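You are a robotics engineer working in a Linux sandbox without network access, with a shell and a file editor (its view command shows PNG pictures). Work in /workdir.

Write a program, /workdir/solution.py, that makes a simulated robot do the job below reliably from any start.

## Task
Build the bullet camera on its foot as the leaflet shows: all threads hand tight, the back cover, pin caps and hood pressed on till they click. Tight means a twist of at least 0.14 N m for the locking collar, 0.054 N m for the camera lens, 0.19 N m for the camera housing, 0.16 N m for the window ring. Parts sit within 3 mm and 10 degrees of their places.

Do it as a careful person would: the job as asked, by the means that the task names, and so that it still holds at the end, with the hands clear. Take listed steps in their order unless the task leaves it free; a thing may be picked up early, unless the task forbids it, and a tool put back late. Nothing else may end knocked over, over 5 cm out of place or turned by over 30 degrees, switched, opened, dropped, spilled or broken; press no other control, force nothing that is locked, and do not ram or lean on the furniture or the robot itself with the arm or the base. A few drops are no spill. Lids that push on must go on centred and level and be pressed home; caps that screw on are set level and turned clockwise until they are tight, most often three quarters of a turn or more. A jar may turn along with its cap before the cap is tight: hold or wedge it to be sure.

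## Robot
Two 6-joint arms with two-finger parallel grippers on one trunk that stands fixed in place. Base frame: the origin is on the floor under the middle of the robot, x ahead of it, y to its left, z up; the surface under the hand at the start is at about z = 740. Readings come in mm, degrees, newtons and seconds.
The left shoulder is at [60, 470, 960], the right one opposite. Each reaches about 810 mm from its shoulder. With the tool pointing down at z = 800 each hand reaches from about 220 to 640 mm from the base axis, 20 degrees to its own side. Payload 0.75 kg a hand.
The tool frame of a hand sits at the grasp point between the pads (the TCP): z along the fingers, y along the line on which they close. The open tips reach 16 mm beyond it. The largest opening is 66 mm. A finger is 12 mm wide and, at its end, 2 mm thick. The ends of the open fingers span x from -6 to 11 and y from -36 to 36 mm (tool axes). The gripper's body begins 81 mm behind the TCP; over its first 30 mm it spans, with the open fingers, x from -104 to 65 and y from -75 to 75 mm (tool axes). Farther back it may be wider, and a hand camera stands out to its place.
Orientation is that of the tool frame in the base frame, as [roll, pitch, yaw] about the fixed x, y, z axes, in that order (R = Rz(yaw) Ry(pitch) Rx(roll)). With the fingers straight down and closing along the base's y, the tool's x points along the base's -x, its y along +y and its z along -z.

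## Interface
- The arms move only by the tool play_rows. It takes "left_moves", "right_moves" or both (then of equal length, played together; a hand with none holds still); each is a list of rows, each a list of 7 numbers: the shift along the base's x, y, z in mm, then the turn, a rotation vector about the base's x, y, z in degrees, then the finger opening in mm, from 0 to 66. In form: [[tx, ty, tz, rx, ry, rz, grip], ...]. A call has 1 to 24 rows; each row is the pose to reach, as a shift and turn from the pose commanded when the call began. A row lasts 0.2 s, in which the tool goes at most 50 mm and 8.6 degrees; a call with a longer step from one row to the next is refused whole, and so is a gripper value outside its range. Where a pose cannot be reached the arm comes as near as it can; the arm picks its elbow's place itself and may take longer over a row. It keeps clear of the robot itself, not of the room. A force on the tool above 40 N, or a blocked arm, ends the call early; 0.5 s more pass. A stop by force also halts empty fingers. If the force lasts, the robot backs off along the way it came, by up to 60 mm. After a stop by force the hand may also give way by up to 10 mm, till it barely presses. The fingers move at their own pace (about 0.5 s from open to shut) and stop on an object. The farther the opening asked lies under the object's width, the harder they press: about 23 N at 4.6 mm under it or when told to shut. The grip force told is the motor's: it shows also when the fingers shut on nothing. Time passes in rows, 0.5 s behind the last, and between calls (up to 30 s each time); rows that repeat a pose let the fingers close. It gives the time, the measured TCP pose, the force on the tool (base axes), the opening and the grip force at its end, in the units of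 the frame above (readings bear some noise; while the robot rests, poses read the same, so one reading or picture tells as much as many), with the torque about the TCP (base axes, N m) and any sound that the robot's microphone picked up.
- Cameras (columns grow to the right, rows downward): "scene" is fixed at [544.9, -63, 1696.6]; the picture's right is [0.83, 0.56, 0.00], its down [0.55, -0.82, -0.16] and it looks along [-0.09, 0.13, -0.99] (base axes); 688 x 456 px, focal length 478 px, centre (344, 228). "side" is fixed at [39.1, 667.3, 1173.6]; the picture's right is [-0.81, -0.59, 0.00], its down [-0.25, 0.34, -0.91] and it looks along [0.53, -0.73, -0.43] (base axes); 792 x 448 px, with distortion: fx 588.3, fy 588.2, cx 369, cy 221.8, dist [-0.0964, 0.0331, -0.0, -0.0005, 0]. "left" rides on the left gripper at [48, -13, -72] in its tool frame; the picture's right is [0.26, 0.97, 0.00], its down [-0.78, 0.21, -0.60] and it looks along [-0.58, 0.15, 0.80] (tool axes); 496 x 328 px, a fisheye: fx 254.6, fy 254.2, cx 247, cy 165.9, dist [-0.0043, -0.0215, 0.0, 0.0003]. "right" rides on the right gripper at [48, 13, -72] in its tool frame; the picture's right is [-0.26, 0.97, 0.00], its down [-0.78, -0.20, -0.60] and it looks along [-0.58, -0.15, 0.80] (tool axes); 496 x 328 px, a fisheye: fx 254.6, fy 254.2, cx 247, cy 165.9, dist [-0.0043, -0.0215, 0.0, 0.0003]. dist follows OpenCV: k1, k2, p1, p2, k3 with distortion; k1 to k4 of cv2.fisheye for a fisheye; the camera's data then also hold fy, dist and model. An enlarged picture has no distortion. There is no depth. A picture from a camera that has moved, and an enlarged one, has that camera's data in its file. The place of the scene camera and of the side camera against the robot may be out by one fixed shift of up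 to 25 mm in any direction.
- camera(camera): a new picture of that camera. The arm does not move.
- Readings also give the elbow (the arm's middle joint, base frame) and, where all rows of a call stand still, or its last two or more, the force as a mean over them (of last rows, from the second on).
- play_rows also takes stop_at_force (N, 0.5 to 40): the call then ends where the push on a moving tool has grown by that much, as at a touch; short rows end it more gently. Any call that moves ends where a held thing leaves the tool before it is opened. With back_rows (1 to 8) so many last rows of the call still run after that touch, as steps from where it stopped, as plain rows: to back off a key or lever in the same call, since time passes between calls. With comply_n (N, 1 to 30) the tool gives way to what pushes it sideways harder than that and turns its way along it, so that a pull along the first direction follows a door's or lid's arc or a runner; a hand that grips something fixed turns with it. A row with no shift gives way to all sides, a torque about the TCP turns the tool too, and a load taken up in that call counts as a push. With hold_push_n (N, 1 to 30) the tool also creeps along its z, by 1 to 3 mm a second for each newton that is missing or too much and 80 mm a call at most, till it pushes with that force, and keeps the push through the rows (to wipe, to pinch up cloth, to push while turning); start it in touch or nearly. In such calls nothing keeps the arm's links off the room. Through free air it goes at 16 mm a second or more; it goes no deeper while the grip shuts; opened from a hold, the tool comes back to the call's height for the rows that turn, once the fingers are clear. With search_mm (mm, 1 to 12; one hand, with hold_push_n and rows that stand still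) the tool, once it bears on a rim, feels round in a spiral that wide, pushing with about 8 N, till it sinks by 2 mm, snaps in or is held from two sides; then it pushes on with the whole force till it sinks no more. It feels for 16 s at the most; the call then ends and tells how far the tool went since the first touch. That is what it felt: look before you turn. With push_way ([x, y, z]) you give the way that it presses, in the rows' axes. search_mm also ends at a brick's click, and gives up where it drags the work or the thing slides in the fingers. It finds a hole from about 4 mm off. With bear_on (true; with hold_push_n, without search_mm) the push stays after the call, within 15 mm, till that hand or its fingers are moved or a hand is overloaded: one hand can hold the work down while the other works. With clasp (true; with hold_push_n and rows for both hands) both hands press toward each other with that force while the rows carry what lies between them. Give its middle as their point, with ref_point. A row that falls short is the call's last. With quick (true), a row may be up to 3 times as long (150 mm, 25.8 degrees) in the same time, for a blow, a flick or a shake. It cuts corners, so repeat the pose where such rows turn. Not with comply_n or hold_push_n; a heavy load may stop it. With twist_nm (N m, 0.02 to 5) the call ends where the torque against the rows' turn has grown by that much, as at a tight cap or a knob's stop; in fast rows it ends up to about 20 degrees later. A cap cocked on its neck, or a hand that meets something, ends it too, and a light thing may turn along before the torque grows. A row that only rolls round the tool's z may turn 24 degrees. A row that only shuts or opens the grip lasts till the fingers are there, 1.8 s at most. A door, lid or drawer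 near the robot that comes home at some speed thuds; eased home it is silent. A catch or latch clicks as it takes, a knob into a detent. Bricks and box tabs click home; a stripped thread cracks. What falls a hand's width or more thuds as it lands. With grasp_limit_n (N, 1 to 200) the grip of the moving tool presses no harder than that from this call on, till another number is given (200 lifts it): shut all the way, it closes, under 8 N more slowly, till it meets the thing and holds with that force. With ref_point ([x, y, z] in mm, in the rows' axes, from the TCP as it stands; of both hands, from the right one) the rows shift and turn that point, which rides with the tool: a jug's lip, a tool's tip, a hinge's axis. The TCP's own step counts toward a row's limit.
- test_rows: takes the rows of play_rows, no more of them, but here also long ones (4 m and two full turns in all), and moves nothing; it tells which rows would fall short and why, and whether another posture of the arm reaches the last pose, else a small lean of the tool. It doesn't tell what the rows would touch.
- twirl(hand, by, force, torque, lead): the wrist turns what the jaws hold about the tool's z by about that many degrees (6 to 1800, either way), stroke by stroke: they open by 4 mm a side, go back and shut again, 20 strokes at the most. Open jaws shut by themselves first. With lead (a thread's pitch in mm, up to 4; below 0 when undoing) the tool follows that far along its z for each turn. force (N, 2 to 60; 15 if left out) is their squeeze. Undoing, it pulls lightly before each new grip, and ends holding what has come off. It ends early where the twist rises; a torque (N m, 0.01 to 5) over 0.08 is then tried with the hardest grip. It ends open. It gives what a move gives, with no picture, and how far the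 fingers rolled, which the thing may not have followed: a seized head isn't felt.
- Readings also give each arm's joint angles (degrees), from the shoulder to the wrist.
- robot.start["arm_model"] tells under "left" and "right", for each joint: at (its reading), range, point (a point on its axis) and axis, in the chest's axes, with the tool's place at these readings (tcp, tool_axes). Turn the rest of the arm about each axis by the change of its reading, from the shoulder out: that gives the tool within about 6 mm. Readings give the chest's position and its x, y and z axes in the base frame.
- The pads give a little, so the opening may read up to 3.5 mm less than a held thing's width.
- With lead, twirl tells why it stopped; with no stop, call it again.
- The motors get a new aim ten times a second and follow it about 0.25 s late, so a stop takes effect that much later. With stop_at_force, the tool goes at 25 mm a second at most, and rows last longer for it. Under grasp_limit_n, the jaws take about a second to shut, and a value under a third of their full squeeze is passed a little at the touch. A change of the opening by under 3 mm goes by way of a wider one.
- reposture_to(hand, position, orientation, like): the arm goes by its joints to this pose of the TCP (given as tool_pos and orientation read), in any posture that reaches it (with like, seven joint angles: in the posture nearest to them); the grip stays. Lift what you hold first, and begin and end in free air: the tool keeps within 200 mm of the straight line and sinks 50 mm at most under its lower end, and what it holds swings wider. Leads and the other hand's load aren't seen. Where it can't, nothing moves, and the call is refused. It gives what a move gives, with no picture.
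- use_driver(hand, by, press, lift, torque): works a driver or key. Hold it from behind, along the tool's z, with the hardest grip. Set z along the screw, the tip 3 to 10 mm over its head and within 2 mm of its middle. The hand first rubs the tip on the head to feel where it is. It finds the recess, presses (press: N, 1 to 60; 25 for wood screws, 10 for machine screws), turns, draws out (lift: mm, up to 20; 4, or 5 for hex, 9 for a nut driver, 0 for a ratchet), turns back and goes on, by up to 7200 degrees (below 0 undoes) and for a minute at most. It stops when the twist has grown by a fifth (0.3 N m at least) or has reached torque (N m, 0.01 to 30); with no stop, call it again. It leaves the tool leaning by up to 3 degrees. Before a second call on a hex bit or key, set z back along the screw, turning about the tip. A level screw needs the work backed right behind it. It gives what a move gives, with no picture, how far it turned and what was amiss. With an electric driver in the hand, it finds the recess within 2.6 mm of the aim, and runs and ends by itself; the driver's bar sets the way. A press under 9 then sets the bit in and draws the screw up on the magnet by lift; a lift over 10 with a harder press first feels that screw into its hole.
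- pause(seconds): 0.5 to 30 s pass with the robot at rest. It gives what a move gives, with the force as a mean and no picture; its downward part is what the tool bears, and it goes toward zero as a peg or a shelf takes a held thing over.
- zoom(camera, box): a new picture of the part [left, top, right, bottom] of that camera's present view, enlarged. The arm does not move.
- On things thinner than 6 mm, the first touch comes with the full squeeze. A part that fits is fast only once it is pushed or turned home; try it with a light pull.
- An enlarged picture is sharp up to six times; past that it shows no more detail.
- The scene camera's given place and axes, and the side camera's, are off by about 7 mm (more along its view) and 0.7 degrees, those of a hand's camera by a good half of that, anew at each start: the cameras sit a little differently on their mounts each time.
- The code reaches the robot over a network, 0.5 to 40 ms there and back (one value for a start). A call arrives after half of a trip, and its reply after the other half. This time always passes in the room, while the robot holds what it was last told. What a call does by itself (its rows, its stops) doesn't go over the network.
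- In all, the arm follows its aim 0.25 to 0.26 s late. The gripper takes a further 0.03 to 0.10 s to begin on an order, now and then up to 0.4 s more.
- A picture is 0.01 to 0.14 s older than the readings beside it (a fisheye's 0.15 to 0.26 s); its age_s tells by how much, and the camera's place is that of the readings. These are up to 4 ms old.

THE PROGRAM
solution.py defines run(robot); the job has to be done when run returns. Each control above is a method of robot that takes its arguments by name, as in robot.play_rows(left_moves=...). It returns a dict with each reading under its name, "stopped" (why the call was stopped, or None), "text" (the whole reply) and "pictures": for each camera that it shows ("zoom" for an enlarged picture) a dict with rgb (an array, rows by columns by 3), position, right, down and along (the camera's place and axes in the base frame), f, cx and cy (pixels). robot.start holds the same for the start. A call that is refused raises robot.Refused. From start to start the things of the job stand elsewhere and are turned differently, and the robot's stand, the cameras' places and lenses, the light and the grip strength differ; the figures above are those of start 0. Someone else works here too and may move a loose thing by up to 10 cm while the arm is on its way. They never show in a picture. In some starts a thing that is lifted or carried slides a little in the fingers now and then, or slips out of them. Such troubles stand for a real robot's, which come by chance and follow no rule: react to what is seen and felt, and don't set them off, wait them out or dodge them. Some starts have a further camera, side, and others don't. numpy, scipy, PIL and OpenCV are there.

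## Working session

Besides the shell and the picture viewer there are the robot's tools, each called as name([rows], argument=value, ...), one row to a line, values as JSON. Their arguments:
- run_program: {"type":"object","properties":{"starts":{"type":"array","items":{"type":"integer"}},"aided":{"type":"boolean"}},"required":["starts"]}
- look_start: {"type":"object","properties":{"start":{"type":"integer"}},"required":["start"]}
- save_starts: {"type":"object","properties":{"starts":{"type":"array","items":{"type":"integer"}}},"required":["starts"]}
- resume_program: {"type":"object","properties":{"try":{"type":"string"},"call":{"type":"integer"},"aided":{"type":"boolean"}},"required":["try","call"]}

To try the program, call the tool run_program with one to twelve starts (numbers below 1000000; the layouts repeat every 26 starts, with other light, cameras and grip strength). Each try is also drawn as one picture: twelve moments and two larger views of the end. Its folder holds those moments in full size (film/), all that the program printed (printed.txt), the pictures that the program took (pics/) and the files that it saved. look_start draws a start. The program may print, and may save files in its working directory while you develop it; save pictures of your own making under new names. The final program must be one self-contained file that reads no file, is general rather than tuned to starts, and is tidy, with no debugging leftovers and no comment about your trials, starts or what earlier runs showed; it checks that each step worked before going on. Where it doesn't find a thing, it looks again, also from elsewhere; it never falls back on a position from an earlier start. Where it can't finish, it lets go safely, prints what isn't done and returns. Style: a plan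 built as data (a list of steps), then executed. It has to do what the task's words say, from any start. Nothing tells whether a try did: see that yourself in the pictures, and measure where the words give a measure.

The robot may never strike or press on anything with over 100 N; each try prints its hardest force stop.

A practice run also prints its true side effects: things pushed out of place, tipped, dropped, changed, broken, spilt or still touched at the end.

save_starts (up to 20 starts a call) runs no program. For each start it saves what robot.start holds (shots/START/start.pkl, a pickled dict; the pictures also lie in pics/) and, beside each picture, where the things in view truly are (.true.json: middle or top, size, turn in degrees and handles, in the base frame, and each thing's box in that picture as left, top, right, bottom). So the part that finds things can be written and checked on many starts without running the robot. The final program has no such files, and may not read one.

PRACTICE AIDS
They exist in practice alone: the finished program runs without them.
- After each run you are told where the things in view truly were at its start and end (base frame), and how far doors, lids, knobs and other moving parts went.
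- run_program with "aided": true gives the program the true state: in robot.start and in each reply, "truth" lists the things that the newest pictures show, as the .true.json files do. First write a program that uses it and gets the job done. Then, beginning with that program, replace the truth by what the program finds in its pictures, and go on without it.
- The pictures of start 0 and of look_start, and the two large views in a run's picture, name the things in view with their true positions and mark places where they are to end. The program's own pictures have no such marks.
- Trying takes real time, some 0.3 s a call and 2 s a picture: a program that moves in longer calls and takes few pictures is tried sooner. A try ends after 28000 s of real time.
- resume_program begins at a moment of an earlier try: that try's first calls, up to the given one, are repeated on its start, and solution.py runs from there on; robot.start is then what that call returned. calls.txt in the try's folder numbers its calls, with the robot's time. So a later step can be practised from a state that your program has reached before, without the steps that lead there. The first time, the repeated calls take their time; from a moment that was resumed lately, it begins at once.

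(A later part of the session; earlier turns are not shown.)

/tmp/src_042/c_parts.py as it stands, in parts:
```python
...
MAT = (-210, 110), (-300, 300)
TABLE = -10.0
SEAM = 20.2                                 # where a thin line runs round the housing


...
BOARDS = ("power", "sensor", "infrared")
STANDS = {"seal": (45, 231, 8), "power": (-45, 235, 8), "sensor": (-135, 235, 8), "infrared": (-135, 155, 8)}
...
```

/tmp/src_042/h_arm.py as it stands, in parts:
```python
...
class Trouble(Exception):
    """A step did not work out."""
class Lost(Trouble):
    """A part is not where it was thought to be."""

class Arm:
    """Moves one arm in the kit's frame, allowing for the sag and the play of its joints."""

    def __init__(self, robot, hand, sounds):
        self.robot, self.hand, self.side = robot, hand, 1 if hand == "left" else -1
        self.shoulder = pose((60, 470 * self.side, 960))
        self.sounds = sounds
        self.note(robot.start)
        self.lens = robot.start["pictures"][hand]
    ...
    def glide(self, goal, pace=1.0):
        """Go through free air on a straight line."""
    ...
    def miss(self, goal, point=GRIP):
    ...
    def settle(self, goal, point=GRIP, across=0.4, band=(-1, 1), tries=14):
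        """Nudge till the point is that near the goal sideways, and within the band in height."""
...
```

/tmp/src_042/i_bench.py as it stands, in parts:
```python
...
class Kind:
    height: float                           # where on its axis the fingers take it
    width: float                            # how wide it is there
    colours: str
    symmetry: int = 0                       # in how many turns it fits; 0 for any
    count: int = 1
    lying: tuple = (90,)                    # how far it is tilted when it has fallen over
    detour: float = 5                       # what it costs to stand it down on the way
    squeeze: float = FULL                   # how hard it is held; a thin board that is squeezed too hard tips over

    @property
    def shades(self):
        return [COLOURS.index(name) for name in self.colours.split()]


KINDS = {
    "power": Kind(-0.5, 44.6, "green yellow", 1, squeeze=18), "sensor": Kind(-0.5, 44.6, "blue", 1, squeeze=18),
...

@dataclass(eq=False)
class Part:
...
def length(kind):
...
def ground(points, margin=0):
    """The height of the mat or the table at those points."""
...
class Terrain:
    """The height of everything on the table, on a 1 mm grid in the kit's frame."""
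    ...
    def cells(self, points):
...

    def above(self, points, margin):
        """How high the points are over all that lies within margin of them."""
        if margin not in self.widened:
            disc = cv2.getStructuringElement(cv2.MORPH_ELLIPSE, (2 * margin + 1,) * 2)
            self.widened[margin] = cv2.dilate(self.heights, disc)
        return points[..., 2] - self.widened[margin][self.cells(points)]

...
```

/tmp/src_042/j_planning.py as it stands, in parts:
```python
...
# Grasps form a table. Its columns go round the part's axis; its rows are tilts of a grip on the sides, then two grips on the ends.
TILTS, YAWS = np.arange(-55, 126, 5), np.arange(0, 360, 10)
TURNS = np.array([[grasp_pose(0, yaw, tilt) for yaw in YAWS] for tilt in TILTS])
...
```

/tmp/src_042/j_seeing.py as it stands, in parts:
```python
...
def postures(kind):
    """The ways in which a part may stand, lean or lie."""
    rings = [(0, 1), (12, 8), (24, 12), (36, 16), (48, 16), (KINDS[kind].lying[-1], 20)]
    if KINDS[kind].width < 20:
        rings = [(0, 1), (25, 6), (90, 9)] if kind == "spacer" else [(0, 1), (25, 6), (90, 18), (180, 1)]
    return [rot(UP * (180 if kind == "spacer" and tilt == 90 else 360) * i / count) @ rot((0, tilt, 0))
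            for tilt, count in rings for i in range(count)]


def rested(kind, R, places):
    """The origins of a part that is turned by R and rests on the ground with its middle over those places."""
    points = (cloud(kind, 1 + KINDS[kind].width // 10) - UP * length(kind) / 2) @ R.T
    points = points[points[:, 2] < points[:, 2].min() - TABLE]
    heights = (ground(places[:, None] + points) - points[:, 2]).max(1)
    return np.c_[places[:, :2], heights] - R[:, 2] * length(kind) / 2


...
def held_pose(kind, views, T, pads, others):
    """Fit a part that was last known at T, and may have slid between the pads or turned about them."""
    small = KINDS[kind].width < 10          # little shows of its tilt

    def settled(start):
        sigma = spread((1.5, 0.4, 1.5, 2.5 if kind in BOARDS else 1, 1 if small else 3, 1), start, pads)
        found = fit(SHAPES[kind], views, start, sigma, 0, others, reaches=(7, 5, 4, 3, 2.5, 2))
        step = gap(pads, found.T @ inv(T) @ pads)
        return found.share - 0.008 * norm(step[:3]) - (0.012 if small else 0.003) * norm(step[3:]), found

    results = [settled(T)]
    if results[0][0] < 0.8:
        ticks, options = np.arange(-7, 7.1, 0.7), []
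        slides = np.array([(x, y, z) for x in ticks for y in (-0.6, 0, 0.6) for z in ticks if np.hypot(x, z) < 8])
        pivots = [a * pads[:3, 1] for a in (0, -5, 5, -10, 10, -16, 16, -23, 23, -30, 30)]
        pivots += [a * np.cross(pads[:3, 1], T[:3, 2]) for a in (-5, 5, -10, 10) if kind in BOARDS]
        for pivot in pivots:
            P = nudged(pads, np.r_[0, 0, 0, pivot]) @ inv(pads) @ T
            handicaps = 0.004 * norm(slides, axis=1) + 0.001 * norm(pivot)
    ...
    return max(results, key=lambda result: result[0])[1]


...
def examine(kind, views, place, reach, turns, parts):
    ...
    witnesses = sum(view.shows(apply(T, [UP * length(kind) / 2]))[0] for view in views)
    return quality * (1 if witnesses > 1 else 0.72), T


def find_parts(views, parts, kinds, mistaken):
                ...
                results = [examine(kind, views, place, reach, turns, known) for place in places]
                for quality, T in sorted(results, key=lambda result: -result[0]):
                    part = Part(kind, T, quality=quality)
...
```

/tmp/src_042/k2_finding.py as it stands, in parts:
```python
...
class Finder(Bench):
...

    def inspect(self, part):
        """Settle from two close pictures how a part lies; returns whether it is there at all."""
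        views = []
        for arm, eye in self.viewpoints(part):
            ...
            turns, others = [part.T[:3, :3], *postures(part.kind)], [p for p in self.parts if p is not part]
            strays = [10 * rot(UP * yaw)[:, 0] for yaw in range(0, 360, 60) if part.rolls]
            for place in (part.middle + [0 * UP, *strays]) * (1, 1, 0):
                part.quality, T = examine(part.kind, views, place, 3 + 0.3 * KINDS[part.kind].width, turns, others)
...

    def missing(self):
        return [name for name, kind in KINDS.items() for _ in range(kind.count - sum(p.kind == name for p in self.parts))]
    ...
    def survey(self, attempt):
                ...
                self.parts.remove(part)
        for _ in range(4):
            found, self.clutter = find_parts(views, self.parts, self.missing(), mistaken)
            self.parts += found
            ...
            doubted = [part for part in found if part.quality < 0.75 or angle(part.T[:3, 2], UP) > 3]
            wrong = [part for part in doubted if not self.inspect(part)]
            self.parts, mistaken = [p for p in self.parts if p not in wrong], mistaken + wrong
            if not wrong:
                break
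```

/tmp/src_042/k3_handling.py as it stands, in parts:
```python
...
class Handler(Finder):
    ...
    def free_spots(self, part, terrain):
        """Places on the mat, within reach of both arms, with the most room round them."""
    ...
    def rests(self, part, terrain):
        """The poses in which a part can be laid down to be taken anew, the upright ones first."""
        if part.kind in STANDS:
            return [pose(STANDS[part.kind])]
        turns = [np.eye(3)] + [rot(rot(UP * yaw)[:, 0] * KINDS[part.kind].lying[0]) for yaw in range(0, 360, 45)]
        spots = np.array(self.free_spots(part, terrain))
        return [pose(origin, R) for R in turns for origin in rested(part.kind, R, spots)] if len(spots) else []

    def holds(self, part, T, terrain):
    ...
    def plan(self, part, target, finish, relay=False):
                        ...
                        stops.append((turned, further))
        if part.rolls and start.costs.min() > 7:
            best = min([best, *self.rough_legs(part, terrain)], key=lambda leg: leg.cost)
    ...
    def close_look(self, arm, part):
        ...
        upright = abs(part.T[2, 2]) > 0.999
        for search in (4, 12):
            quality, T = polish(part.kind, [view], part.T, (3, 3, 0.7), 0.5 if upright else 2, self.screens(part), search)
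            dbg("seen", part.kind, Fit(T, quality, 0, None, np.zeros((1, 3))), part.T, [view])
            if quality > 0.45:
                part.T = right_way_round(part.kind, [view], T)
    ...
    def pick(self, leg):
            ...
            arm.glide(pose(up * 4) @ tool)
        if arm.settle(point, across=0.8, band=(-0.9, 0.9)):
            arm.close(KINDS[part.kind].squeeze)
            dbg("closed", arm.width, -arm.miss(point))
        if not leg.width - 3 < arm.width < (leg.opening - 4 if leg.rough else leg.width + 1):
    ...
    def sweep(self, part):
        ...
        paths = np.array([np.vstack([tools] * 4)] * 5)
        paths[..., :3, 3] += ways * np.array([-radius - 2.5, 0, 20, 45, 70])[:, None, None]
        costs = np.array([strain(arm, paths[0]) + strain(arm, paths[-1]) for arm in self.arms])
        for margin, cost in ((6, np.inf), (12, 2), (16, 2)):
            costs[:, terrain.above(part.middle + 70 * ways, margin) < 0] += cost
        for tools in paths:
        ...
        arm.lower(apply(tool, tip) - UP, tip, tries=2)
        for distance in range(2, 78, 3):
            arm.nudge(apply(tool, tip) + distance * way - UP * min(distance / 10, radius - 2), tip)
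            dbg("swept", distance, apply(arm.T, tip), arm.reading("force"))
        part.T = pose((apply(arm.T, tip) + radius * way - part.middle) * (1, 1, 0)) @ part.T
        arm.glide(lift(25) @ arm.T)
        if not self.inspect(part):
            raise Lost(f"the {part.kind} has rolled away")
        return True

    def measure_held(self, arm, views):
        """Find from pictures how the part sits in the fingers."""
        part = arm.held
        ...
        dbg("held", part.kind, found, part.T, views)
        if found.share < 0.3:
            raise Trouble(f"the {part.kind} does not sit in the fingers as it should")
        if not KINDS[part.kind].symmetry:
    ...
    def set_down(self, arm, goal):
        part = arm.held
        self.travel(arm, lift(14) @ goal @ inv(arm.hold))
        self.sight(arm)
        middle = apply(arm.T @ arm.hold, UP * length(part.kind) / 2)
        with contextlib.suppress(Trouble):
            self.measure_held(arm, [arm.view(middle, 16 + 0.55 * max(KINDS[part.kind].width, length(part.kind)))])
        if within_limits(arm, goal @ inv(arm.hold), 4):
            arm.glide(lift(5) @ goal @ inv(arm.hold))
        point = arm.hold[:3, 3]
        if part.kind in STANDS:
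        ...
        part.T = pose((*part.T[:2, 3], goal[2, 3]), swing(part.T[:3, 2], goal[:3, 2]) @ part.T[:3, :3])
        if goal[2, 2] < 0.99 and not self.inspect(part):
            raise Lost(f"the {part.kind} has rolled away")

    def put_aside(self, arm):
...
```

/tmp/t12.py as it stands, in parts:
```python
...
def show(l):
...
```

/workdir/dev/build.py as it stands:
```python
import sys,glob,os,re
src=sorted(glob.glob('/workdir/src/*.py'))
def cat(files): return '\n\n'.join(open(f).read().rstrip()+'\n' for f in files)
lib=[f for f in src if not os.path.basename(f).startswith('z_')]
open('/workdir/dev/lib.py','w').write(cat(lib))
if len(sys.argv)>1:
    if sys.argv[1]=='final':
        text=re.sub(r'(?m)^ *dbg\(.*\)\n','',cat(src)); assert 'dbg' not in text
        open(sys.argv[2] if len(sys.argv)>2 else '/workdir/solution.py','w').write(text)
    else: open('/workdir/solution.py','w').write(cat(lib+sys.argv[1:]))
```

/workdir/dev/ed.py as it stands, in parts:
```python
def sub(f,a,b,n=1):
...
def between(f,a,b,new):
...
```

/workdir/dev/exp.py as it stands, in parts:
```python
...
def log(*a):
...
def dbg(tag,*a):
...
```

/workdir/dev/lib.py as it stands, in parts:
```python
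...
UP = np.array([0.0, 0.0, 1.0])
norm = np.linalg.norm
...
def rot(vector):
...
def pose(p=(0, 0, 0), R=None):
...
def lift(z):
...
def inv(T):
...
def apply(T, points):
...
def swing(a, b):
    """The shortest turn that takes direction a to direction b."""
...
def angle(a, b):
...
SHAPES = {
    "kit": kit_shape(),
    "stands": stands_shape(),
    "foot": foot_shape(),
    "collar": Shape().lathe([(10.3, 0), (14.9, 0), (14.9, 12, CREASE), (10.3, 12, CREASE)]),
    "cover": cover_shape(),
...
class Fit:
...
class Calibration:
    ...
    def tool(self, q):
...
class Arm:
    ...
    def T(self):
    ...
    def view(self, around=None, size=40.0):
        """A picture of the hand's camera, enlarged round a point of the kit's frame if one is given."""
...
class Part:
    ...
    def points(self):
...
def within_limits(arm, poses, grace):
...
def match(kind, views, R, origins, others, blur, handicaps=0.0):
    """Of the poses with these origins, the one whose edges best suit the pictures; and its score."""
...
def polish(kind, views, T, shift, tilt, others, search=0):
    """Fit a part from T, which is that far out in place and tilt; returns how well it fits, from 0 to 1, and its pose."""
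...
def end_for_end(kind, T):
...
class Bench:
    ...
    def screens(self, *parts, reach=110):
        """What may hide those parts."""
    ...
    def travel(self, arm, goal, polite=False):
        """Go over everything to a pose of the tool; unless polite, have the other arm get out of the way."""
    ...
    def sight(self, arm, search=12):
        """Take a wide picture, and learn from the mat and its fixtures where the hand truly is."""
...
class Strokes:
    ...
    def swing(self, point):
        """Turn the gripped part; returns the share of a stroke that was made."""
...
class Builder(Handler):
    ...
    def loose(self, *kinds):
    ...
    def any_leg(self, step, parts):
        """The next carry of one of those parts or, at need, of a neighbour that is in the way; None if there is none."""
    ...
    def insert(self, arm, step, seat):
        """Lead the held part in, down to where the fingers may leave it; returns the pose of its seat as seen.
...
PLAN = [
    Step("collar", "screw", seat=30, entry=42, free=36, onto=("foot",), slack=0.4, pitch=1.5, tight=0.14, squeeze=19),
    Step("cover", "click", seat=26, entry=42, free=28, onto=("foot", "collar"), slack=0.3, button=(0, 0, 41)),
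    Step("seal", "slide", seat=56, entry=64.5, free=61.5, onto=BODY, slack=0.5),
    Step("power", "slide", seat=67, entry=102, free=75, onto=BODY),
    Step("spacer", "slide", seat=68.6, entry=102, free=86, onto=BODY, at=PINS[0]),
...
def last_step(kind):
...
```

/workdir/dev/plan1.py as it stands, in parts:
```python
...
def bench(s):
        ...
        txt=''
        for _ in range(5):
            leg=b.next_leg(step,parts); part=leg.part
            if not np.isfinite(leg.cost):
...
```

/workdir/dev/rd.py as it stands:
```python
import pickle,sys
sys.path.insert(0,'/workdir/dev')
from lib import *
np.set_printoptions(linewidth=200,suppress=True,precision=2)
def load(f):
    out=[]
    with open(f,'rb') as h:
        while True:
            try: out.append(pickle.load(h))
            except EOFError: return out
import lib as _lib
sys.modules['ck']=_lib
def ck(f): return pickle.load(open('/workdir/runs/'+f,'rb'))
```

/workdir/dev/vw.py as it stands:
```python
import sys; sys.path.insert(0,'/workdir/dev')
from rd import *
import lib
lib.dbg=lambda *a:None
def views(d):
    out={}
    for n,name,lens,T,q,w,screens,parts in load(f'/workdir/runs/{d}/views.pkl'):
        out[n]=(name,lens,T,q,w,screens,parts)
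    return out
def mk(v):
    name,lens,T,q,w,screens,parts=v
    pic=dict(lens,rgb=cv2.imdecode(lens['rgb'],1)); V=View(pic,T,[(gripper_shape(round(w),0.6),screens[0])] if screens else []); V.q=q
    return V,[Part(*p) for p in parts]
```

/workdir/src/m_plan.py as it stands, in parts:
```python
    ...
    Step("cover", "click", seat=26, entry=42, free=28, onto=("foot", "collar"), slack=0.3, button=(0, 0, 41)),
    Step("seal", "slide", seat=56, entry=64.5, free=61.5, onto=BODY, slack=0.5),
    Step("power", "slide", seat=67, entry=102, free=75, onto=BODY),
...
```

```bash
cd /workdir && cat > /tmp/t15.py <<'E'
import sys,re,glob,os; sys.path.insert(0,'/workdir/dev')
from vw import *
import collections
res=collections.defaultdict(list)
for d in sorted(glob.glob('/workdir/runs/042_start*')+glob.glob('/workdir/runs/038_start*')):
    V=None
    for l in open(d+'/log.txt'):
        m=re.match(r'seen v(\d+) (\w+) ([\d.]+)/0 .* at \[(.*?)\] tilt ([\d.]+) ?(TRUE.*)?',l)
        if m and m[2] in('lens','cap','window','infrared','sensor','power','hood'):
            V=V or views(os.path.basename(d)); view,parts=mk(V[int(m[1])]); at=np.array(m[4].split(),float)
            p=min([p for p in parts if p.kind==m[2]],key=lambda p:norm(p.T[:3,3]-at)); view.slop=(0.001,0.001)
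            others=[(o.shape,o.T) for o in parts if o is not p and norm(o.middle-p.middle)<110]+[(SHAPES['kit'],pose())]*bool(p.points[:,2].min()<-3)
            up=abs(p.T[2,2])>0.999
            q=[polish(p.kind,[view],T,(3,3,0.7),0.5 if up else 2,others,4)[0] for T in (p.T,end_for_end(p.kind,p.T))]
            res[p.kind].append((round(q[1]-q[0],2),round(q[0],2),os.path.basename(d)[1:3]+'_'+d.split('start')[1],m[1],(m[6] or '').split()[-1:]))
for k,v in res.items(): print(k,len(v),sorted(v)[::-1][:6])
E
time python /tmp/t15.py
```

```text
power 23 [(np.float64(-0.51), np.float64(0.84), '38_13', '52', ['t0']), (np.float64(-0.53), np.float64(0.92), '42_87', '36', ['t0']), (np.float64(-0.56), np.float64(0.89), '42_82', '62', ['t0']), (np.float64(-0.58), np.float64(0.89), '42_79', '50', ['t0']), (np.float64(-0.6), np.float64(0.87), '38_1', '54', ['t0']), (np.float64(-0.61), np.float64(0.88), '42_91', '50', ['t0'])]
sensor 23 [(np.float64(-0.46), np.float64(0.69), '38_1', '77', ['t0']), (np.float64(-0.48), np.float64(0.76), '38_13', '77', ['t0']), (np.float64(-0.56), np.float64(0.77), '42_91', '80', ['t0']), (np.float64(-0.68), np.float64(0.8), '42_98', '67', ['t0']), (np.float64(-0.68), np.float64(0.76), '42_79', '73', ['t0']), (np.float64(-0.72), np.float64(0.85), '38_20', '61', ['t0'])]
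lens 31 [(np.float64(0.25), np.float64(0.49), '42_82', '118', ['t180']), (np.float64(-0.0), np.float64(0.0), '42_86', '82', ['t0']), (np.float64(-0.0), np.float64(0.0), '42_86', '82', ['t0']), (np.float64(-0.08), np.float64(0.78), '38_22', '102', ['t0']), (np.float64(-0.1), np.float64(0.73), '42_86', '83', ['t0']), (np.float64(-0.11), np.float64(0.76), '38_25', '86', ['t0'])]
infrared 24 [(np.float64(-0.44), np.float64(0.73), '42_87', '101', ['t0']), (np.float64(-0.48), np.float64(0.75), '42_80', '144', ['t0']), (np.float64(-0.48), np.float64(0.75), '38_6', '132', ['t0']), (np.float64(-0.51), np.float64(0.8), '42_83', '115', ['t0']), (np.float64(-0.52), np.float64(0.83), '38_3', '117', ['t0']), (np.float64(-0.52), np.float64(0.78), '38_14', '113', ['t0'])]
cap 91 [(np.float64(0.05), np.float64(0.61), '38_4', '149', ['t90']), (np.float64(0.01), np.float64(0.74), '38_4', '152', ['t90']), (np.float64(0.01), np.float64(0.0), '42_93', '138', ['t0']), (np.float64(0.01), np.float64(0.0), '42_93', '138', ['t0']), (np.float64(-0.0), np.float64(0.61), '38_4', '148', ['t90']), (0.0, 0.0, '38_4', '160', ['t90'])]
window 20 [(np.float64(-0.2), np.float64(0.6), '38_7', '185', ['t0']), (np.float64(-0.23), np.float64(0.68), '42_87', '149', ['t0']), (np.float64(-0.24), np.float64(0.69), '38_14', '163', ['t0']), (np.float64(-0.25), np.float64(0.65), '42_78', '176', ['t0']), (np.float64(-0.27), np.float64(0.72), '38_1', '187', ['t0']), (np.float64(-0.28), np.float64(0.74), '42_83', '169', ['t0'])]
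hood 30 [(np.float64(-0.4), np.float64(0.81), '38_6', '201', ['t0']), (np.float64(-0.41), np.float64(0.84), '42_78', '195', ['t0']), (np.float64(-0.44), np.float64(0.85), '38_25', '176', ['t0']), (np.float64(-0.5), np.float64(0.89), '42_93', '194', ['t0']), (np.float64(-0.5), np.float64(0.77), '38_20', '172', ['t0']), (np.float64(-0.53), np.float64(0.89), '42_83', '188', ['t0'])]
real	0m41.736s
user	0m38.582s
sys	0m3.050s
```

```bash
cd /workdir && cat > /tmp/e3.py <<'E'
import sys; sys.path.insert(0,'dev'); from ed import *
f='src/i_bench.py'
sub(f,'''    lying: tuple = (90,)                    # how far it is tilted when it has fallen over
''','''    fallen: tuple = (90,)                   # how far it may be tilted when it has fallen over
    lying: float = 90                       # how far it is tilted when it is laid down to be turned over
''')
between(f,'KINDS = {','@dataclass(eq=False)','''BOARD = dict(symmetry=1, fallen=(180,), lying=70, squeeze=18)
KINDS = {
    "power": Kind(-0.5, 44.6, "green yellow", **BOARD),
    "sensor": Kind(-0.5, 44.6, "blue", **BOARD),
    "infrared": Kind(-0.5, 44.6, "red", **BOARD),
    "seal": Kind(1, 56, "orange red", fallen=()),
    "cover": Kind(36.5, 49.4, "white", symmetry=2, fallen=(118,), lying=47, detour=12),
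    "housing": Kind(42, 56, "white"),
    "hood": Kind(19, 62, "white", symmetry=1, fallen=(90, 197)),
    "window": Kind(12.5, 56, "dark", fallen=(90, 180)),
    "lens": Kind(20, 16, "dark", fallen=(90, 180)),
    "collar": Kind(7, 29.8, "dark white"),
    "cap": Kind(8.5, 9, "yellow", count=2, fallen=(90, 180)),
    "spacer": Kind(7.5, 9, "white", count=4),
}


''')
sub(f,'''    def above(self, points, margin):''','''    def under(self, points):
        return self.heights[self.cells(points)]

    def above(self, points, margin):''')
s=open(f).read().rstrip()+'''


BARE = Terrain([])
'''
open(f,'w').write(s)

f='src/j_seeing.py'
between(f,'    rings = [(0, 1), (12, 8)','    return [rot(UP * (180','''    leaning = [(25, 6)] if KINDS[kind].width < 20 else [(12, 8), (24, 12), (36, 16), (48, 16)]
    rings = [(0, 1), *leaning, *[(tilt, 1 if tilt == 180 else 9 if kind == "spacer" else 18) for tilt in KINDS[kind].fallen]]
''')
sub(f,'''    """The origins of a part that is turned by R and rests on the ground with its middle over those places."""''',
'''    """The origins of a part that is turned by R and rests on the table, the mat or a fixture, with its middle over those places."""''')
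sub(f,'heights = (ground(places[:, None] + points) - points[:, 2]).max(1)','heights = (BARE.under(places[:, None] + points) - points[:, 2]).max(1)')
sub(f,'2.5 if kind in BOARDS else 1','2.5 if kind in STANDS else 1')
sub(f,'for a in (-5, 5, -10, 10) if kind in BOARDS]','for a in (-5, 5, -10, 10) if kind in STANDS]')
sub(f,'''    return quality * (1 if witnesses > 1 else 0.72), T
''','''    lettered = T[2, 2] < 0.5 and (np.abs(T[:2, 3] - LETTERING[0]) < LETTERING[1]).all()
    return quality * (1 if witnesses > 1 else 0.72) * (0.72 if lettered and kind == "spacer" and blur < 5 else 1), T
''')
f='src/c_parts.py'
sub(f,'''TABLE = -10.0
''','''TABLE = -10.0
LETTERING = (-200, 0), (8, 80)              # the middle and half the size of the white lettering on the mat
''')
f='src/k3_handling.py'
sub(f,'''        if part.kind in STANDS:
            return [pose(STANDS[part.kind])]
        turns = [np.eye(3)] + [rot(rot(UP * yaw)[:, 0] * KINDS[part.kind].lying[0]) for yaw in range(0, 360, 45)]
        spots = np.array(self.free_spots(part, terrain))
        return [pose(origin, R) for R in turns for origin in rested(part.kind, R, spots)] if len(spots) else []
''','''        stand = [pose(STANDS[part.kind])] if part.kind in STANDS else []
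        turns = [np.eye(3)] * (not stand)
        if not stand or part.T[2, 2] < 0:
            turns += [rot(rot(UP * yaw)[:, 0] * KINDS[part.kind].lying) for yaw in range(0, 360, 45)]
        spots = np.array(self.free_spots(part, terrain))
        return stand + [pose(origin, R) for R in turns if len(spots) for origin in rested(part.kind, R, spots)]
''')
sub(f,'''        if part.rolls and start.costs.min() > 7:''','''        if part.rolls and length(part.kind) < 15 and start.costs.min() > 7:''')
sub(f,'''        for search in (4, 12):
            quality, T = polish(part.kind, [view], part.T, (3, 3, 0.7), 0.5 if upright else 2, self.screens(part), search)
            dbg("seen", part.kind, Fit(T, quality, 0, None, np.zeros((1, 3))), part.T, [view])
''','''        starts = [part.T] + [end_for_end(part.kind, part.T)] * (180 in KINDS[part.kind].fallen)
        for search in (4, 12):
            fits = [polish(part.kind, [view], T, (3, 3, 0.7), 0.5 if upright else 2, self.screens(part), search) for T in starts]
            quality, T = fits[fits[-1][0] > fits[0][0] + 0.08]
            dbg("seen", part.kind, Fit(T, quality, 0, None, np.zeros((1, 3))), part.T, [view])
''')
sub(f,'''        if arm.settle(point, across=0.8, band=(-0.9, 0.9)):
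''','''        arm.settle(point, across=0.8, band=(-0.9, 0.9))
        if norm(arm.miss(point)[:2]) < 1.5 and abs(arm.miss(point)[2]) < 2.5:
''')
sub(f,'''    def measure_held(self, arm, views):
        """Find from pictures how the part sits in the fingers."""''','''    def measure_held(self, arm, views, least=0.3):
        """Find from pictures how the part sits in the fingers; at least that share of its edges has to show."""''')
sub(f,'if found.share < 0.3:\n            raise Trouble(f"the {part.kind} does not sit','if found.share < least:\n            raise Trouble(f"the {part.kind} does not sit')
sub(f,'''        self.travel(arm, lift(14) @ goal @ inv(arm.hold))
        self.sight(arm)
        middle = apply(arm.T @ arm.hold, UP * length(part.kind) / 2)
        with contextlib.suppress(Trouble):
            self.measure_held(arm, [arm.view(middle, 16 + 0.55 * max(KINDS[part.kind].width, length(part.kind)))])
        if within_limits(arm, goal @ inv(arm.hold), 4):
            arm.glide(lift(5) @ goal @ inv(arm.hold))
''','''        size = max(KINDS[part.kind].width, length(part.kind))
        self.travel(arm, lift(12 + size / 4) @ goal @ inv(arm.hold))
        self.sight(arm)
        view = arm.view(apply(arm.T @ arm.hold, UP * length(part.kind) / 2), 16 + 0.55 * size)
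        with contextlib.suppress(Unclear):
            self.measure_held(arm, [view], 0.5)
            if within_limits(arm, goal @ inv(arm.hold), 4):
                arm.glide(lift(5) @ goal @ inv(arm.hold))
''')
sub(f,'raise Trouble(f"the {part.kind} does not sit','raise Unclear(f"the {part.kind} does not sit')
sub(f,'''        if part.kind in STANDS:
            arm.settle(goal[:3, 3] + 4 * UP, point, across=0.8, band=(-2, 2))
''','''        if part.kind in STANDS:
            arm.settle(np.r_[goal[:2, 3], apply(arm.T, point)[2] - 1], point, across=0.8, band=(-2, 2))
''')
sub(f,'np.array([-radius - 2.5, 0, 20, 45, 70])','np.array([-radius - 2.5, 0, 20, 40, 60])')
sub(f,'part.middle + 70 * ways','part.middle + 60 * ways')
sub(f,'range(2, 78, 3)','range(2, 66, 3)')
sub(f,'''        part.T = pose((apply(arm.T, tip) + radius * way - part.middle) * (1, 1, 0)) @ part.T
''','''        part.T = pose((apply(arm.T, tip) - part.middle) * (1, 1, 0)) @ part.T
''')
sub(f,'''        if not self.inspect(part):
            raise Lost(f"the {part.kind} has rolled away")
        return True
''','''        self.follow_up(part)
        return True
''')
sub(f,'''        if goal[2, 2] < 0.99 and not self.inspect(part):
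            raise Lost(f"the {part.kind} has rolled away")
''','''        if goal[2, 2] < 0.99:
            self.follow_up(part)
''')
f='src/h_arm.py'
sub(f,'''class Arm:''','''class Unclear(Trouble):
    """A picture does not show how a part is held."""


class Arm:''')
f='src/k2_finding.py'
sub(f,'''    def inspect(self, part):
        """Settle from two close pictures how a part lies; returns whether it is there at all."""
''','''    def inspect(self, part, strays=()):
        """Settle from two close pictures how a part lies, there or shifted by one of the strays; returns whether it shows at all."""
''')
sub(f,'''            strays = [10 * rot(UP * yaw)[:, 0] for yaw in range(0, 360, 60) if part.rolls]
''','')
sub(f,'''    def missing(self):''','''    def follow_up(self, part):
        """Find a part that may have rolled or toppled since it was let go."""
        step = 7 + 0.3 * KINDS[part.kind].width
        if not self.inspect(part, [ring * step * rot(UP * yaw)[:, 0] for ring in (1, 2) for yaw in range(0, 360, 60 // ring)]):
            raise Lost(f"the {part.kind} has rolled away")

    def missing(self):''')
sub(f,'''            wrong = [part for part in doubted if not self.inspect(part)]
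            self.parts, mistaken = [p for p in self.parts if p not in wrong], mistaken + wrong
''','''            wrong = {part: Part(part.kind, part.T) for part in doubted}
            wrong = {part: first for part, first in wrong.items() if not self.inspect(part)}
            self.parts, mistaken = [p for p in self.parts if p not in wrong], [*mistaken, *wrong.values()]
''')
sub(f,'for _ in range(4):\n            found, self.clutter','for _ in range(5):\n            found, self.clutter')
f='src/m_plan.py'
sub(f,'seat=56, entry=64.5, free=61.5','seat=56, entry=66, free=63')
E
python /tmp/e3.py && python dev/build.py && python dev/chk.py; cat dev/ed.py; sed -n '/def inspect/,/def missing/p' src/k2_finding.py; cat dev/plan1.py | head -40
```

```text
UNDEFINED traceback in carry_out
UNUSED Builder
UNUSED carry_out
UNUSED take_stock
def sub(f,a,b,n=1):
    s=open(f).read(); assert a in s,(f,a); open(f,'w').write(s.replace(a,b) if n==0 else s.replace(a,b,n))
def between(f,a,b,new):
    s=open(f).read(); i=s.index(a); j=s.index(b,i) if b else len(s); open(f,'w').write(s[:i]+new+s[j:])
    def inspect(self, part, strays=()):
        """Settle from two close pictures how a part lies, there or shifted by one of the strays; returns whether it shows at all."""
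        views = []
        for arm, eye in self.viewpoints(part):
            arm.opening = WIDEST
            self.travel(arm, eye)
            wide = self.sight(arm)
            views.append(arm.view(part.middle, 32 + KINDS[part.kind].width))
            views[-1].T, views[-1].slop = wide.T @ inv(camera_pose(wide.lens)) @ camera_pose(views[-1].lens), (0.5, 0.5)
        if views:
            turns, others = [part.T[:3, :3], *postures(part.kind)], [p for p in self.parts if p is not part]
            for place in (part.middle + [0 * UP, *strays]) * (1, 1, 0):
                part.quality, T = examine(part.kind, views, place, 3 + 0.3 * KINDS[part.kind].width, turns, others)
                if part.quality > 0.45:
                    break
            part.T = right_way_round(part.kind, views, T)
            dbg("inspected", part.kind, Fit(part.T, part.quality, 0, None, np.zeros((2, 3))), part.T, views)
        return part.quality > 0.45

    def follow_up(self, part):
        """Find a part that may have rolled or toppled since it was let go."""
        step = 7 + 0.3 * KINDS[part.kind].width
        if not self.inspect(part, [ring * step * rot(UP * yaw)[:, 0] for ring in (1, 2) for yaw in range(0, 360, 60 // ring)]):
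            raise Lost(f"the {part.kind} has rolled away")

    def missing(self):
import sys,glob,json,time,types; sys.path.insert(0,"/workdir/dev")
from sv import *
import lib
lib.dbg=lambda *a: None
def truth(s):
    out=[]
    for f in glob.glob(f'/workdir/shots/{s}/**/*.true.json',recursive=True):
        d=json.load(open(f)); d=d if isinstance(d,list) else d.get('things',d)
        for t in d:
            if not any(u['name']==t['name'] and norm(np.subtract(u['centre'],t['centre']))<3 for u in out): out.append(t)
    return out
def bench(s):
    st=pickle.load(open(f'/workdir/shots/{s}/start.pkl','rb')); b=Builder(types.SimpleNamespace(start=st)); tr=truth(s)
    for n,at in (('sensor board',(395,255,763)),('power board',(485,255,763))):
        c=[t for t in tr if t['name']==n]
        if c: K=np.array(c[0]['centre'])-at+[530,20,750.]; break
    for a in b.arms: a.model=Calibration(a.side,pose(-K)@a.shoulder,a.mount0); a.q=a.park
    b.parts+=[Part(k,pose(at)) for k,at in STANDS.items()]
    rng=np.random.default_rng(s)
    for t in tr:
        k=NAME.get(t['name'])
        if k and k not in STANDS:
            c=np.array(t['centre'])-K; R=rot(UP*(t['yaw']+90))
            if t['tilt']>4:
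                if t['tilt']>80 or k=='cover': ax=rot(UP*rng.uniform(0,360))[:,0]
                else:
                    d=[c[0]+210,110-c[0],c[1]+300,300-c[1]]; o=np.array([(-1,0,0),(1,0,0),(0,-1,0),(0,1,0)])[np.argmin(d)]; ax=np.cross(UP,o)
                R=rot(ax*t['tilt'])@R
            b.parts.append(Part(k,pose(rested(k,R,c[None]*(1,1,0))[0],R)))
    return b,K
if __name__=='__main__':
  for s in [int(a) for a in sys.argv[1:]] or range(26):
    b,K=bench(s); out=[]; t0=time.time()
    def desc(leg):
        part=leg.part; G=inv(part.T)@leg.tool; rel=angle(G[:3,2],-UP)*np.sign(-G[2,0])
        return f"{leg.arm.hand[0]}{leg.cost:.0f}(t{angle(part.T[:3,2],UP):.0f}g{rel:.0f}{'E' if leg.width!=KINDS[part.kind].width else ''}{'T' if leg.opening-leg.width<8 and leg.width<50 else ''})"
    for _ in range(10):
        leg=b.next_clearing()
        if leg is None: break
        out.append('<'+leg.part.kind+desc(leg)+'>'); leg.part.T=leg.goal
```

```bash
cd /workdir && cat > /tmp/e4.py <<'E'
import sys; sys.path.insert(0,'dev'); from ed import *
f='src/j_seeing.py'
sub(f,'''    lettered = T[2, 2] < 0.5 and (np.abs(T[:2, 3] - LETTERING[0]) < LETTERING[1]).all()
    return quality * (1 if witnesses > 1 else 0.72) * (0.72 if lettered and kind == "spacer" and blur < 5 else 1), T
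''','''    return quality * (1 if witnesses > 1 else 0.72), T


def on_lettering(T):
    return (np.abs(T[:2, 3] - LETTERING[0]) < LETTERING[1]).all()
''')
sub(f,'for quality, T in sorted(results, key=lambda result: -result[0]):','for quality, T in sorted(results, key=lambda result: 0.2 * on_lettering(result[1]) - result[0]):')
f='src/c_parts.py'
sub(f,'# the middle and half the size of the white lettering on the mat','# the middle and half the size of the mat\'s lettering, which looks like spacers')
E
python /tmp/e4.py && python dev/build.py && cat > /tmp/t16.py <<'E'
import sys,time; sys.path.insert(0,'/tmp')
from t12 import *
rng=np.random.default_rng(0)
for s,kind,tilt in [(1,'infrared',180),(18,'power',180),(0,'sensor',180),(1,'window',180),(18,'window',180),(1,'hood',197),(0,'hood',90),(1,'seal',0),(18,'seal',0),(1,'lens',180),(1,'cap',180),(1,'housing',180)]:
    b,K=bench(s); step=last_step(kind); i=PLAN.index(step)
    for st in PLAN[:i]:
        p=b.loose(st.kind)
        if p: p[0].T=pose((*st.at,st.seat)); p[0].fitted=True
    b.clutter=np.array([[300,0,70.]])
    p=b.loose(kind)[0]
    for at in ((-21,71),(-70,0),(10,-75)):
        R=rot(UP*rng.uniform(0,360))@rot((0,tilt,0)); p.T=pose(rested(kind,R,np.array([[*at,0.]]))[0],R); out=[]; t0=time.time()
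        for _ in range(5):
            l=b.any_leg(step,[p])
            if l is None: out.append('NONE'); break
            out.append(f"{l.part.kind[:3]} {l.arm.hand[0]}{l.cost:.0f} lean{angle(l.tool[:3,2],-UP):.0f} ->"+('LAST' if l.last else f"{l.goal[:2,3].round()} t{angle(l.goal[:3,2],UP):.0f}"))
            if l.last: break
            l.part.T=l.goal
            if kind in BOARDS and l.goal[2,2]<0.9: l.part.T=pose(l.goal[:3,3]*(1,1,0),swing(l.goal[:3,2],UP)@l.goal[:3,:3])
        print(s,kind,at,' | '.join(out),'%.0fs'%(time.time()-t0),flush=True)
E
time python /tmp/t16.py
```

```text
1 infrared (-21, 71) NONE 2s
1 infrared (-70, 0) NONE 1s
1 infrared (10, -75) NONE 2s
18 power (-21, 71) NONE 2s
18 power (-70, 0) NONE 2s
18 power (10, -75) NONE 1s
0 sensor (-21, 71) NONE 2s
0 sensor (-70, 0) NONE 3s
0 sensor (10, -75) NONE 3s
1 window (-21, 71) NONE 1s
1 window (-70, 0) NONE 1s
1 window (10, -75) NONE 1s
18 window (-21, 71) NONE 1s
18 window (-70, 0) NONE 1s
18 window (10, -75) NONE 1s
1 hood (-21, 71) hoo l24 lean48 ->[-153.  -99.] t90 | hoo l8 lean46 ->LAST 6s
1 hood (-70, 0) hoo l28 lean44 ->[-146. -116.] t90 | hoo r12 lean45 ->[-170. -116.] t0 | hoo l2 lean15 ->LAST 9s
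1 hood (10, -75) NONE 1s
0 hood (-21, 71) hoo l6 lean35 ->LAST 0s
0 hood (-70, 0) hoo l7 lean36 ->LAST 0s
0 hood (10, -75) hoo r21 lean33 ->[-139.  -17.] t90 | hoo l10 lean48 ->LAST 6s
1 seal (-21, 71) sea l4 lean15 ->LAST 1s
1 seal (-70, 0) sea l4 lean15 ->LAST 1s
1 seal (10, -75) sea r28 lean50 ->LAST 1s
18 seal (-21, 71) sea l16 lean40 ->LAST 1s
18 seal (-70, 0) sea r4 lean15 ->LAST 1s
18 seal (10, -75) sea r4 lean15 ->LAST 1s
1 lens (-21, 71) NONE 2s
1 lens (-70, 0) NONE 2s
1 lens (10, -75) NONE 2s
1 cap (-21, 71) NONE 2s
1 cap (-70, 0) NONE 1s
1 cap (10, -75) NONE 2s
1 housing (-21, 71) NONE 1s
1 housing (-70, 0) NONE 1s
1 housing (10, -75) NONE 1s
real	1m8.115s
user	1m5.076s
sys	0m3.111s
```

```bash
cd /workdir && cat src/g_gripper.py; grep -n "TILTS" src/*.py | cut -c1-200; cp -r src /tmp/src_tmp; sed -i 's/np.arange(-55, 126, 5)/np.arange(-180, 180, 5)/' src/j_planning.py && sed -i 's/lying=70/lying=78/' src/i_bench.py && python - <<'E'
import sys; sys.path.insert(0,'dev'); from ed import *
sub('src/k3_handling.py','return stand + [pose(origin, R) for','return stand + [pose(origin + 12 * UP * len(stand), R) for')
E
python dev/build.py && time python /tmp/t16.py
```

```text
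# ---------------------------------------------------------------- the gripper, in its tool frame

GRIP = np.array([3.8, 0.0, 12.5])           # where the pads take hold
TIP = np.array([8.7, 0.0, 15.0])            # the lowest edge of the fingers when they lean
WIDEST, FULL = 66.0, 200.0                  # the largest opening, and no limit on the squeeze
GRIPPER_CORE = np.array([(0, 0, -z) for z in (0, 50, 100, 150)] + [(0, 55, -85), (0, -55, -85), (-90, 0, -120), (45, 0, -90)])


@functools.lru_cache(None)
def gripper_shape(opening, padding=0.0):
    s = Shape()
    for side in (-1, 1):
        tip = itertools.product((-1.1 - padding, 8.7 + padding), (-padding, 2 + padding), [15 + padding])
        root = itertools.product((-17 - padding, 18 + padding), (4.4 - padding, 21.4 + padding), [-30])
        s.block([(x, side * (opening / 2 + y), z) for x, y, z in (*tip, *root)])
    for side in (-1, 1):
        s.box((-26, 19 if padding else 30), side * (opening / 2 + np.array([4, 28])), (-75, -30), edges=False)
    s.box((-30, 20), (-77, 77), (-100, -72), edges=False)
    if not padding:
        s.box((20, 66), (-25, 25), (-110, -64), edges=False)
        s.box((-115, -25), (-25, 25), (-140, -95), edges=False)
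        s.box((-32, 32), (-35, 35), (-260, -100), edges=False)
    return s


def finger_edges(opening):
    s = Shape(1.2)
    seen = (unit((1, 0, -1)),) * 2
    for side in (-1, 1):
        for a, b in (((-1.1, 0, 15), (-16.95, 4.47, -30)), ((-1.1, 0, 15), (8.7, 0, 15)),
                     ((8.7, 1.97, 15), (18.02, 21.35, -30))):
            s.line(*((x, side * (opening / 2 + y), z) for x, y, z in (a, b)), seen)
    return s


def grasp_pose(height, yaw, tilt):
    """The tool's pose in the frame of a part that it holds at that height of its axis."""
    return tool_pose((0, 0, height), yaw, tilt) @ pose(-GRIP)


@functools.lru_cache(None)
def gripper_points(opening):
    """Points on the fingers, and points on the rest of the gripper."""
    shape = gripper_shape(opening)
    tips = np.vstack(shape.facets[:2]).reshape(-1, 3)
    return np.vstack([np.unique(tips, axis=0), shape.surface(5, slice(2))]), shape.surface(14, slice(2, None))
src/j_planning.py:4:TILTS, YAWS = np.arange(-55, 126, 5), np.arange(0, 360, 10)
src/j_planning.py:5:TURNS = np.array([[grasp_pose(0, yaw, tilt) for yaw in YAWS] for tilt in TILTS])
src/l_fitting.py:165:        finish[:, :len(TILTS)] += np.select([TILTS >= 15, abs(TILTS + 32) < 15], [0, 6], np.inf)[:, None]
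src/l_fitting.py:307:        button, rows = step.button or rim[apply(part.T, rim)[:, 2].argmax()], (TILTS >= 15) & (TILTS <= 45)
src/l_fitting.py:329:        for arm, (tilt, row) in itertools.product(self.arms, zip(TILTS, poses)):
1 infrared (-21, 71) cap l7 lean5 ->[-170. -124.] t0 | inf l24 lean55 ->[-173.  -55.] t78 | inf l4 lean15 ->LAST 12s
1 infrared (-70, 0) inf l19 lean45 ->[-170.  -48.] t78 | inf l4 lean15 ->LAST 4s
1 infrared (10, -75) inf r29 lean50 ->[-103. -167.] t78 | inf l5 lean25 ->LAST 4s
18 power (-21, 71) cap l7 lean5 ->[-170.   84.] t0 | pow l40 lean55 ->[-119.   31.] t78 | pow r4 lean15 ->LAST 10s
18 power (-70, 0) pow r22 lean45 ->[-122.   23.] t78 | pow r4 lean15 ->LAST 4s
18 power (10, -75) pow r29 lean45 ->[-122.   23.] t78 | pow r4 lean15 ->LAST 3s
0 sensor (-21, 71) win r7 lean15 ->[-130.   -8.] t0 | win l7 lean10 ->[-130.   -8.] t0 | win l7 lean10 ->[-130.   -8.] t0 | win l7 lean10 ->[-130.   -8.] t0 | win l7 lean10 ->[-130.   -8.] t0 36s
0 sensor (-70, 0) hou r6 lean7 ->[-170. -104.] t0 | hou r6 lean0 ->[-170. -104.] t0 | hou r6 lean0 ->[-170. -104.] t0 | hou r6 lean0 ->[-170. -104.] t0 | hou r6 lean0 ->[-170. -104.] t0 50s
0 sensor (10, -75) win l7 lean10 ->[-114.    0.] t0 | win l7 lean10 ->[-114.    0.] t0 | win l7 lean10 ->[-114.    0.] t0 | win l7 lean10 ->[-114.    0.] t0 | win l7 lean10 ->[-114.    0.] t0 52s
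1 window (-21, 71) win l18 lean35 ->[-164. -110.] t90 | win l5 lean38 ->LAST 5s
1 window (-70, 0) win l18 lean40 ->[-164. -110.] t90 | win l5 lean38 ->LAST 4s
1 window (10, -75) win r20 lean40 ->[-138. -164.] t90 | win l4 lean35 ->LAST 4s
18 window (-21, 71) win l19 lean35 ->[-114.   68.] t90 | win r5 lean35 ->LAST 4s
18 window (-70, 0) win r18 lean40 ->[-164.   62.] t90 | win r5 lean38 ->LAST 5s
18 window (10, -75) win r18 lean40 ->[-164.   62.] t90 | win r5 lean38 ->LAST 4s
1 hood (-21, 71) hoo l24 lean48 ->[-153.  -99.] t90 | hoo l8 lean46 ->LAST 11s
1 hood (-70, 0) hoo r27 lean40 ->[-138. -180.] t90 | hoo l12 lean35 ->[-170. -116.] t0 | hoo l2 lean15 ->LAST 17s
1 hood (10, -75) NONE 21s
0 hood (-21, 71) hoo l6 lean35 ->LAST 1s
0 hood (-70, 0) hoo l7 lean36 ->LAST 1s
0 hood (10, -75) hoo r21 lean33 ->[-139.  -17.] t90 | hoo l10 lean48 ->LAST 7s
1 seal (-21, 71) sea l4 lean15 ->LAST 1s
1 seal (-70, 0) sea l4 lean15 ->LAST 1s
1 seal (10, -75) sea r28 lean50 ->LAST 1s
18 seal (-21, 71) sea l16 lean40 ->LAST 1s
18 seal (-70, 0) sea r4 lean15 ->LAST 1s
18 seal (10, -75) sea r4 lean15 ->LAST 0s
1 lens (-21, 71) len l21 lean40 ->[-161. -115.] t90 | len l6 lean38 ->LAST 5s
1 lens (-70, 0) len l19 lean40 ->[-161. -115.] t90 | len l6 lean38 ->LAST 5s
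1 lens (10, -75) len r19 lean40 ->[-122. -153.] t90 | len l4 lean35 ->LAST 4s
1 cap (-21, 71) cap l27 lean50 ->[-122. -134.] t90 | cap r12 lean35 ->[-170. -124.] t0 | cap l2 lean15 ->LAST 9s
1 cap (-70, 0) cap l26 lean50 ->[-122. -134.] t90 | cap r12 lean35 ->[-170. -124.] t0 | cap l2 lean15 ->LAST 8s
1 cap (10, -75) cap l28 lean40 ->[-122. -134.] t90 | cap r12 lean35 ->[-170. -124.] t0 | cap l2 lean15 ->LAST 8s
1 housing (-21, 71) hou l17 lean40 ->[-151.  -97.] t90 | hou l5 lean38 ->LAST 4s
1 housing (-70, 0) hou l17 lean40 ->[-151.  -97.] t90 | hou l5 lean38 ->LAST 4s
1 housing (10, -75) hou r18 lean50 ->[-138. -183.] t90 | hou l4 lean35 ->LAST 3s
real	5m13.264s
user	5m1.786s
sys	0m11.573s
```

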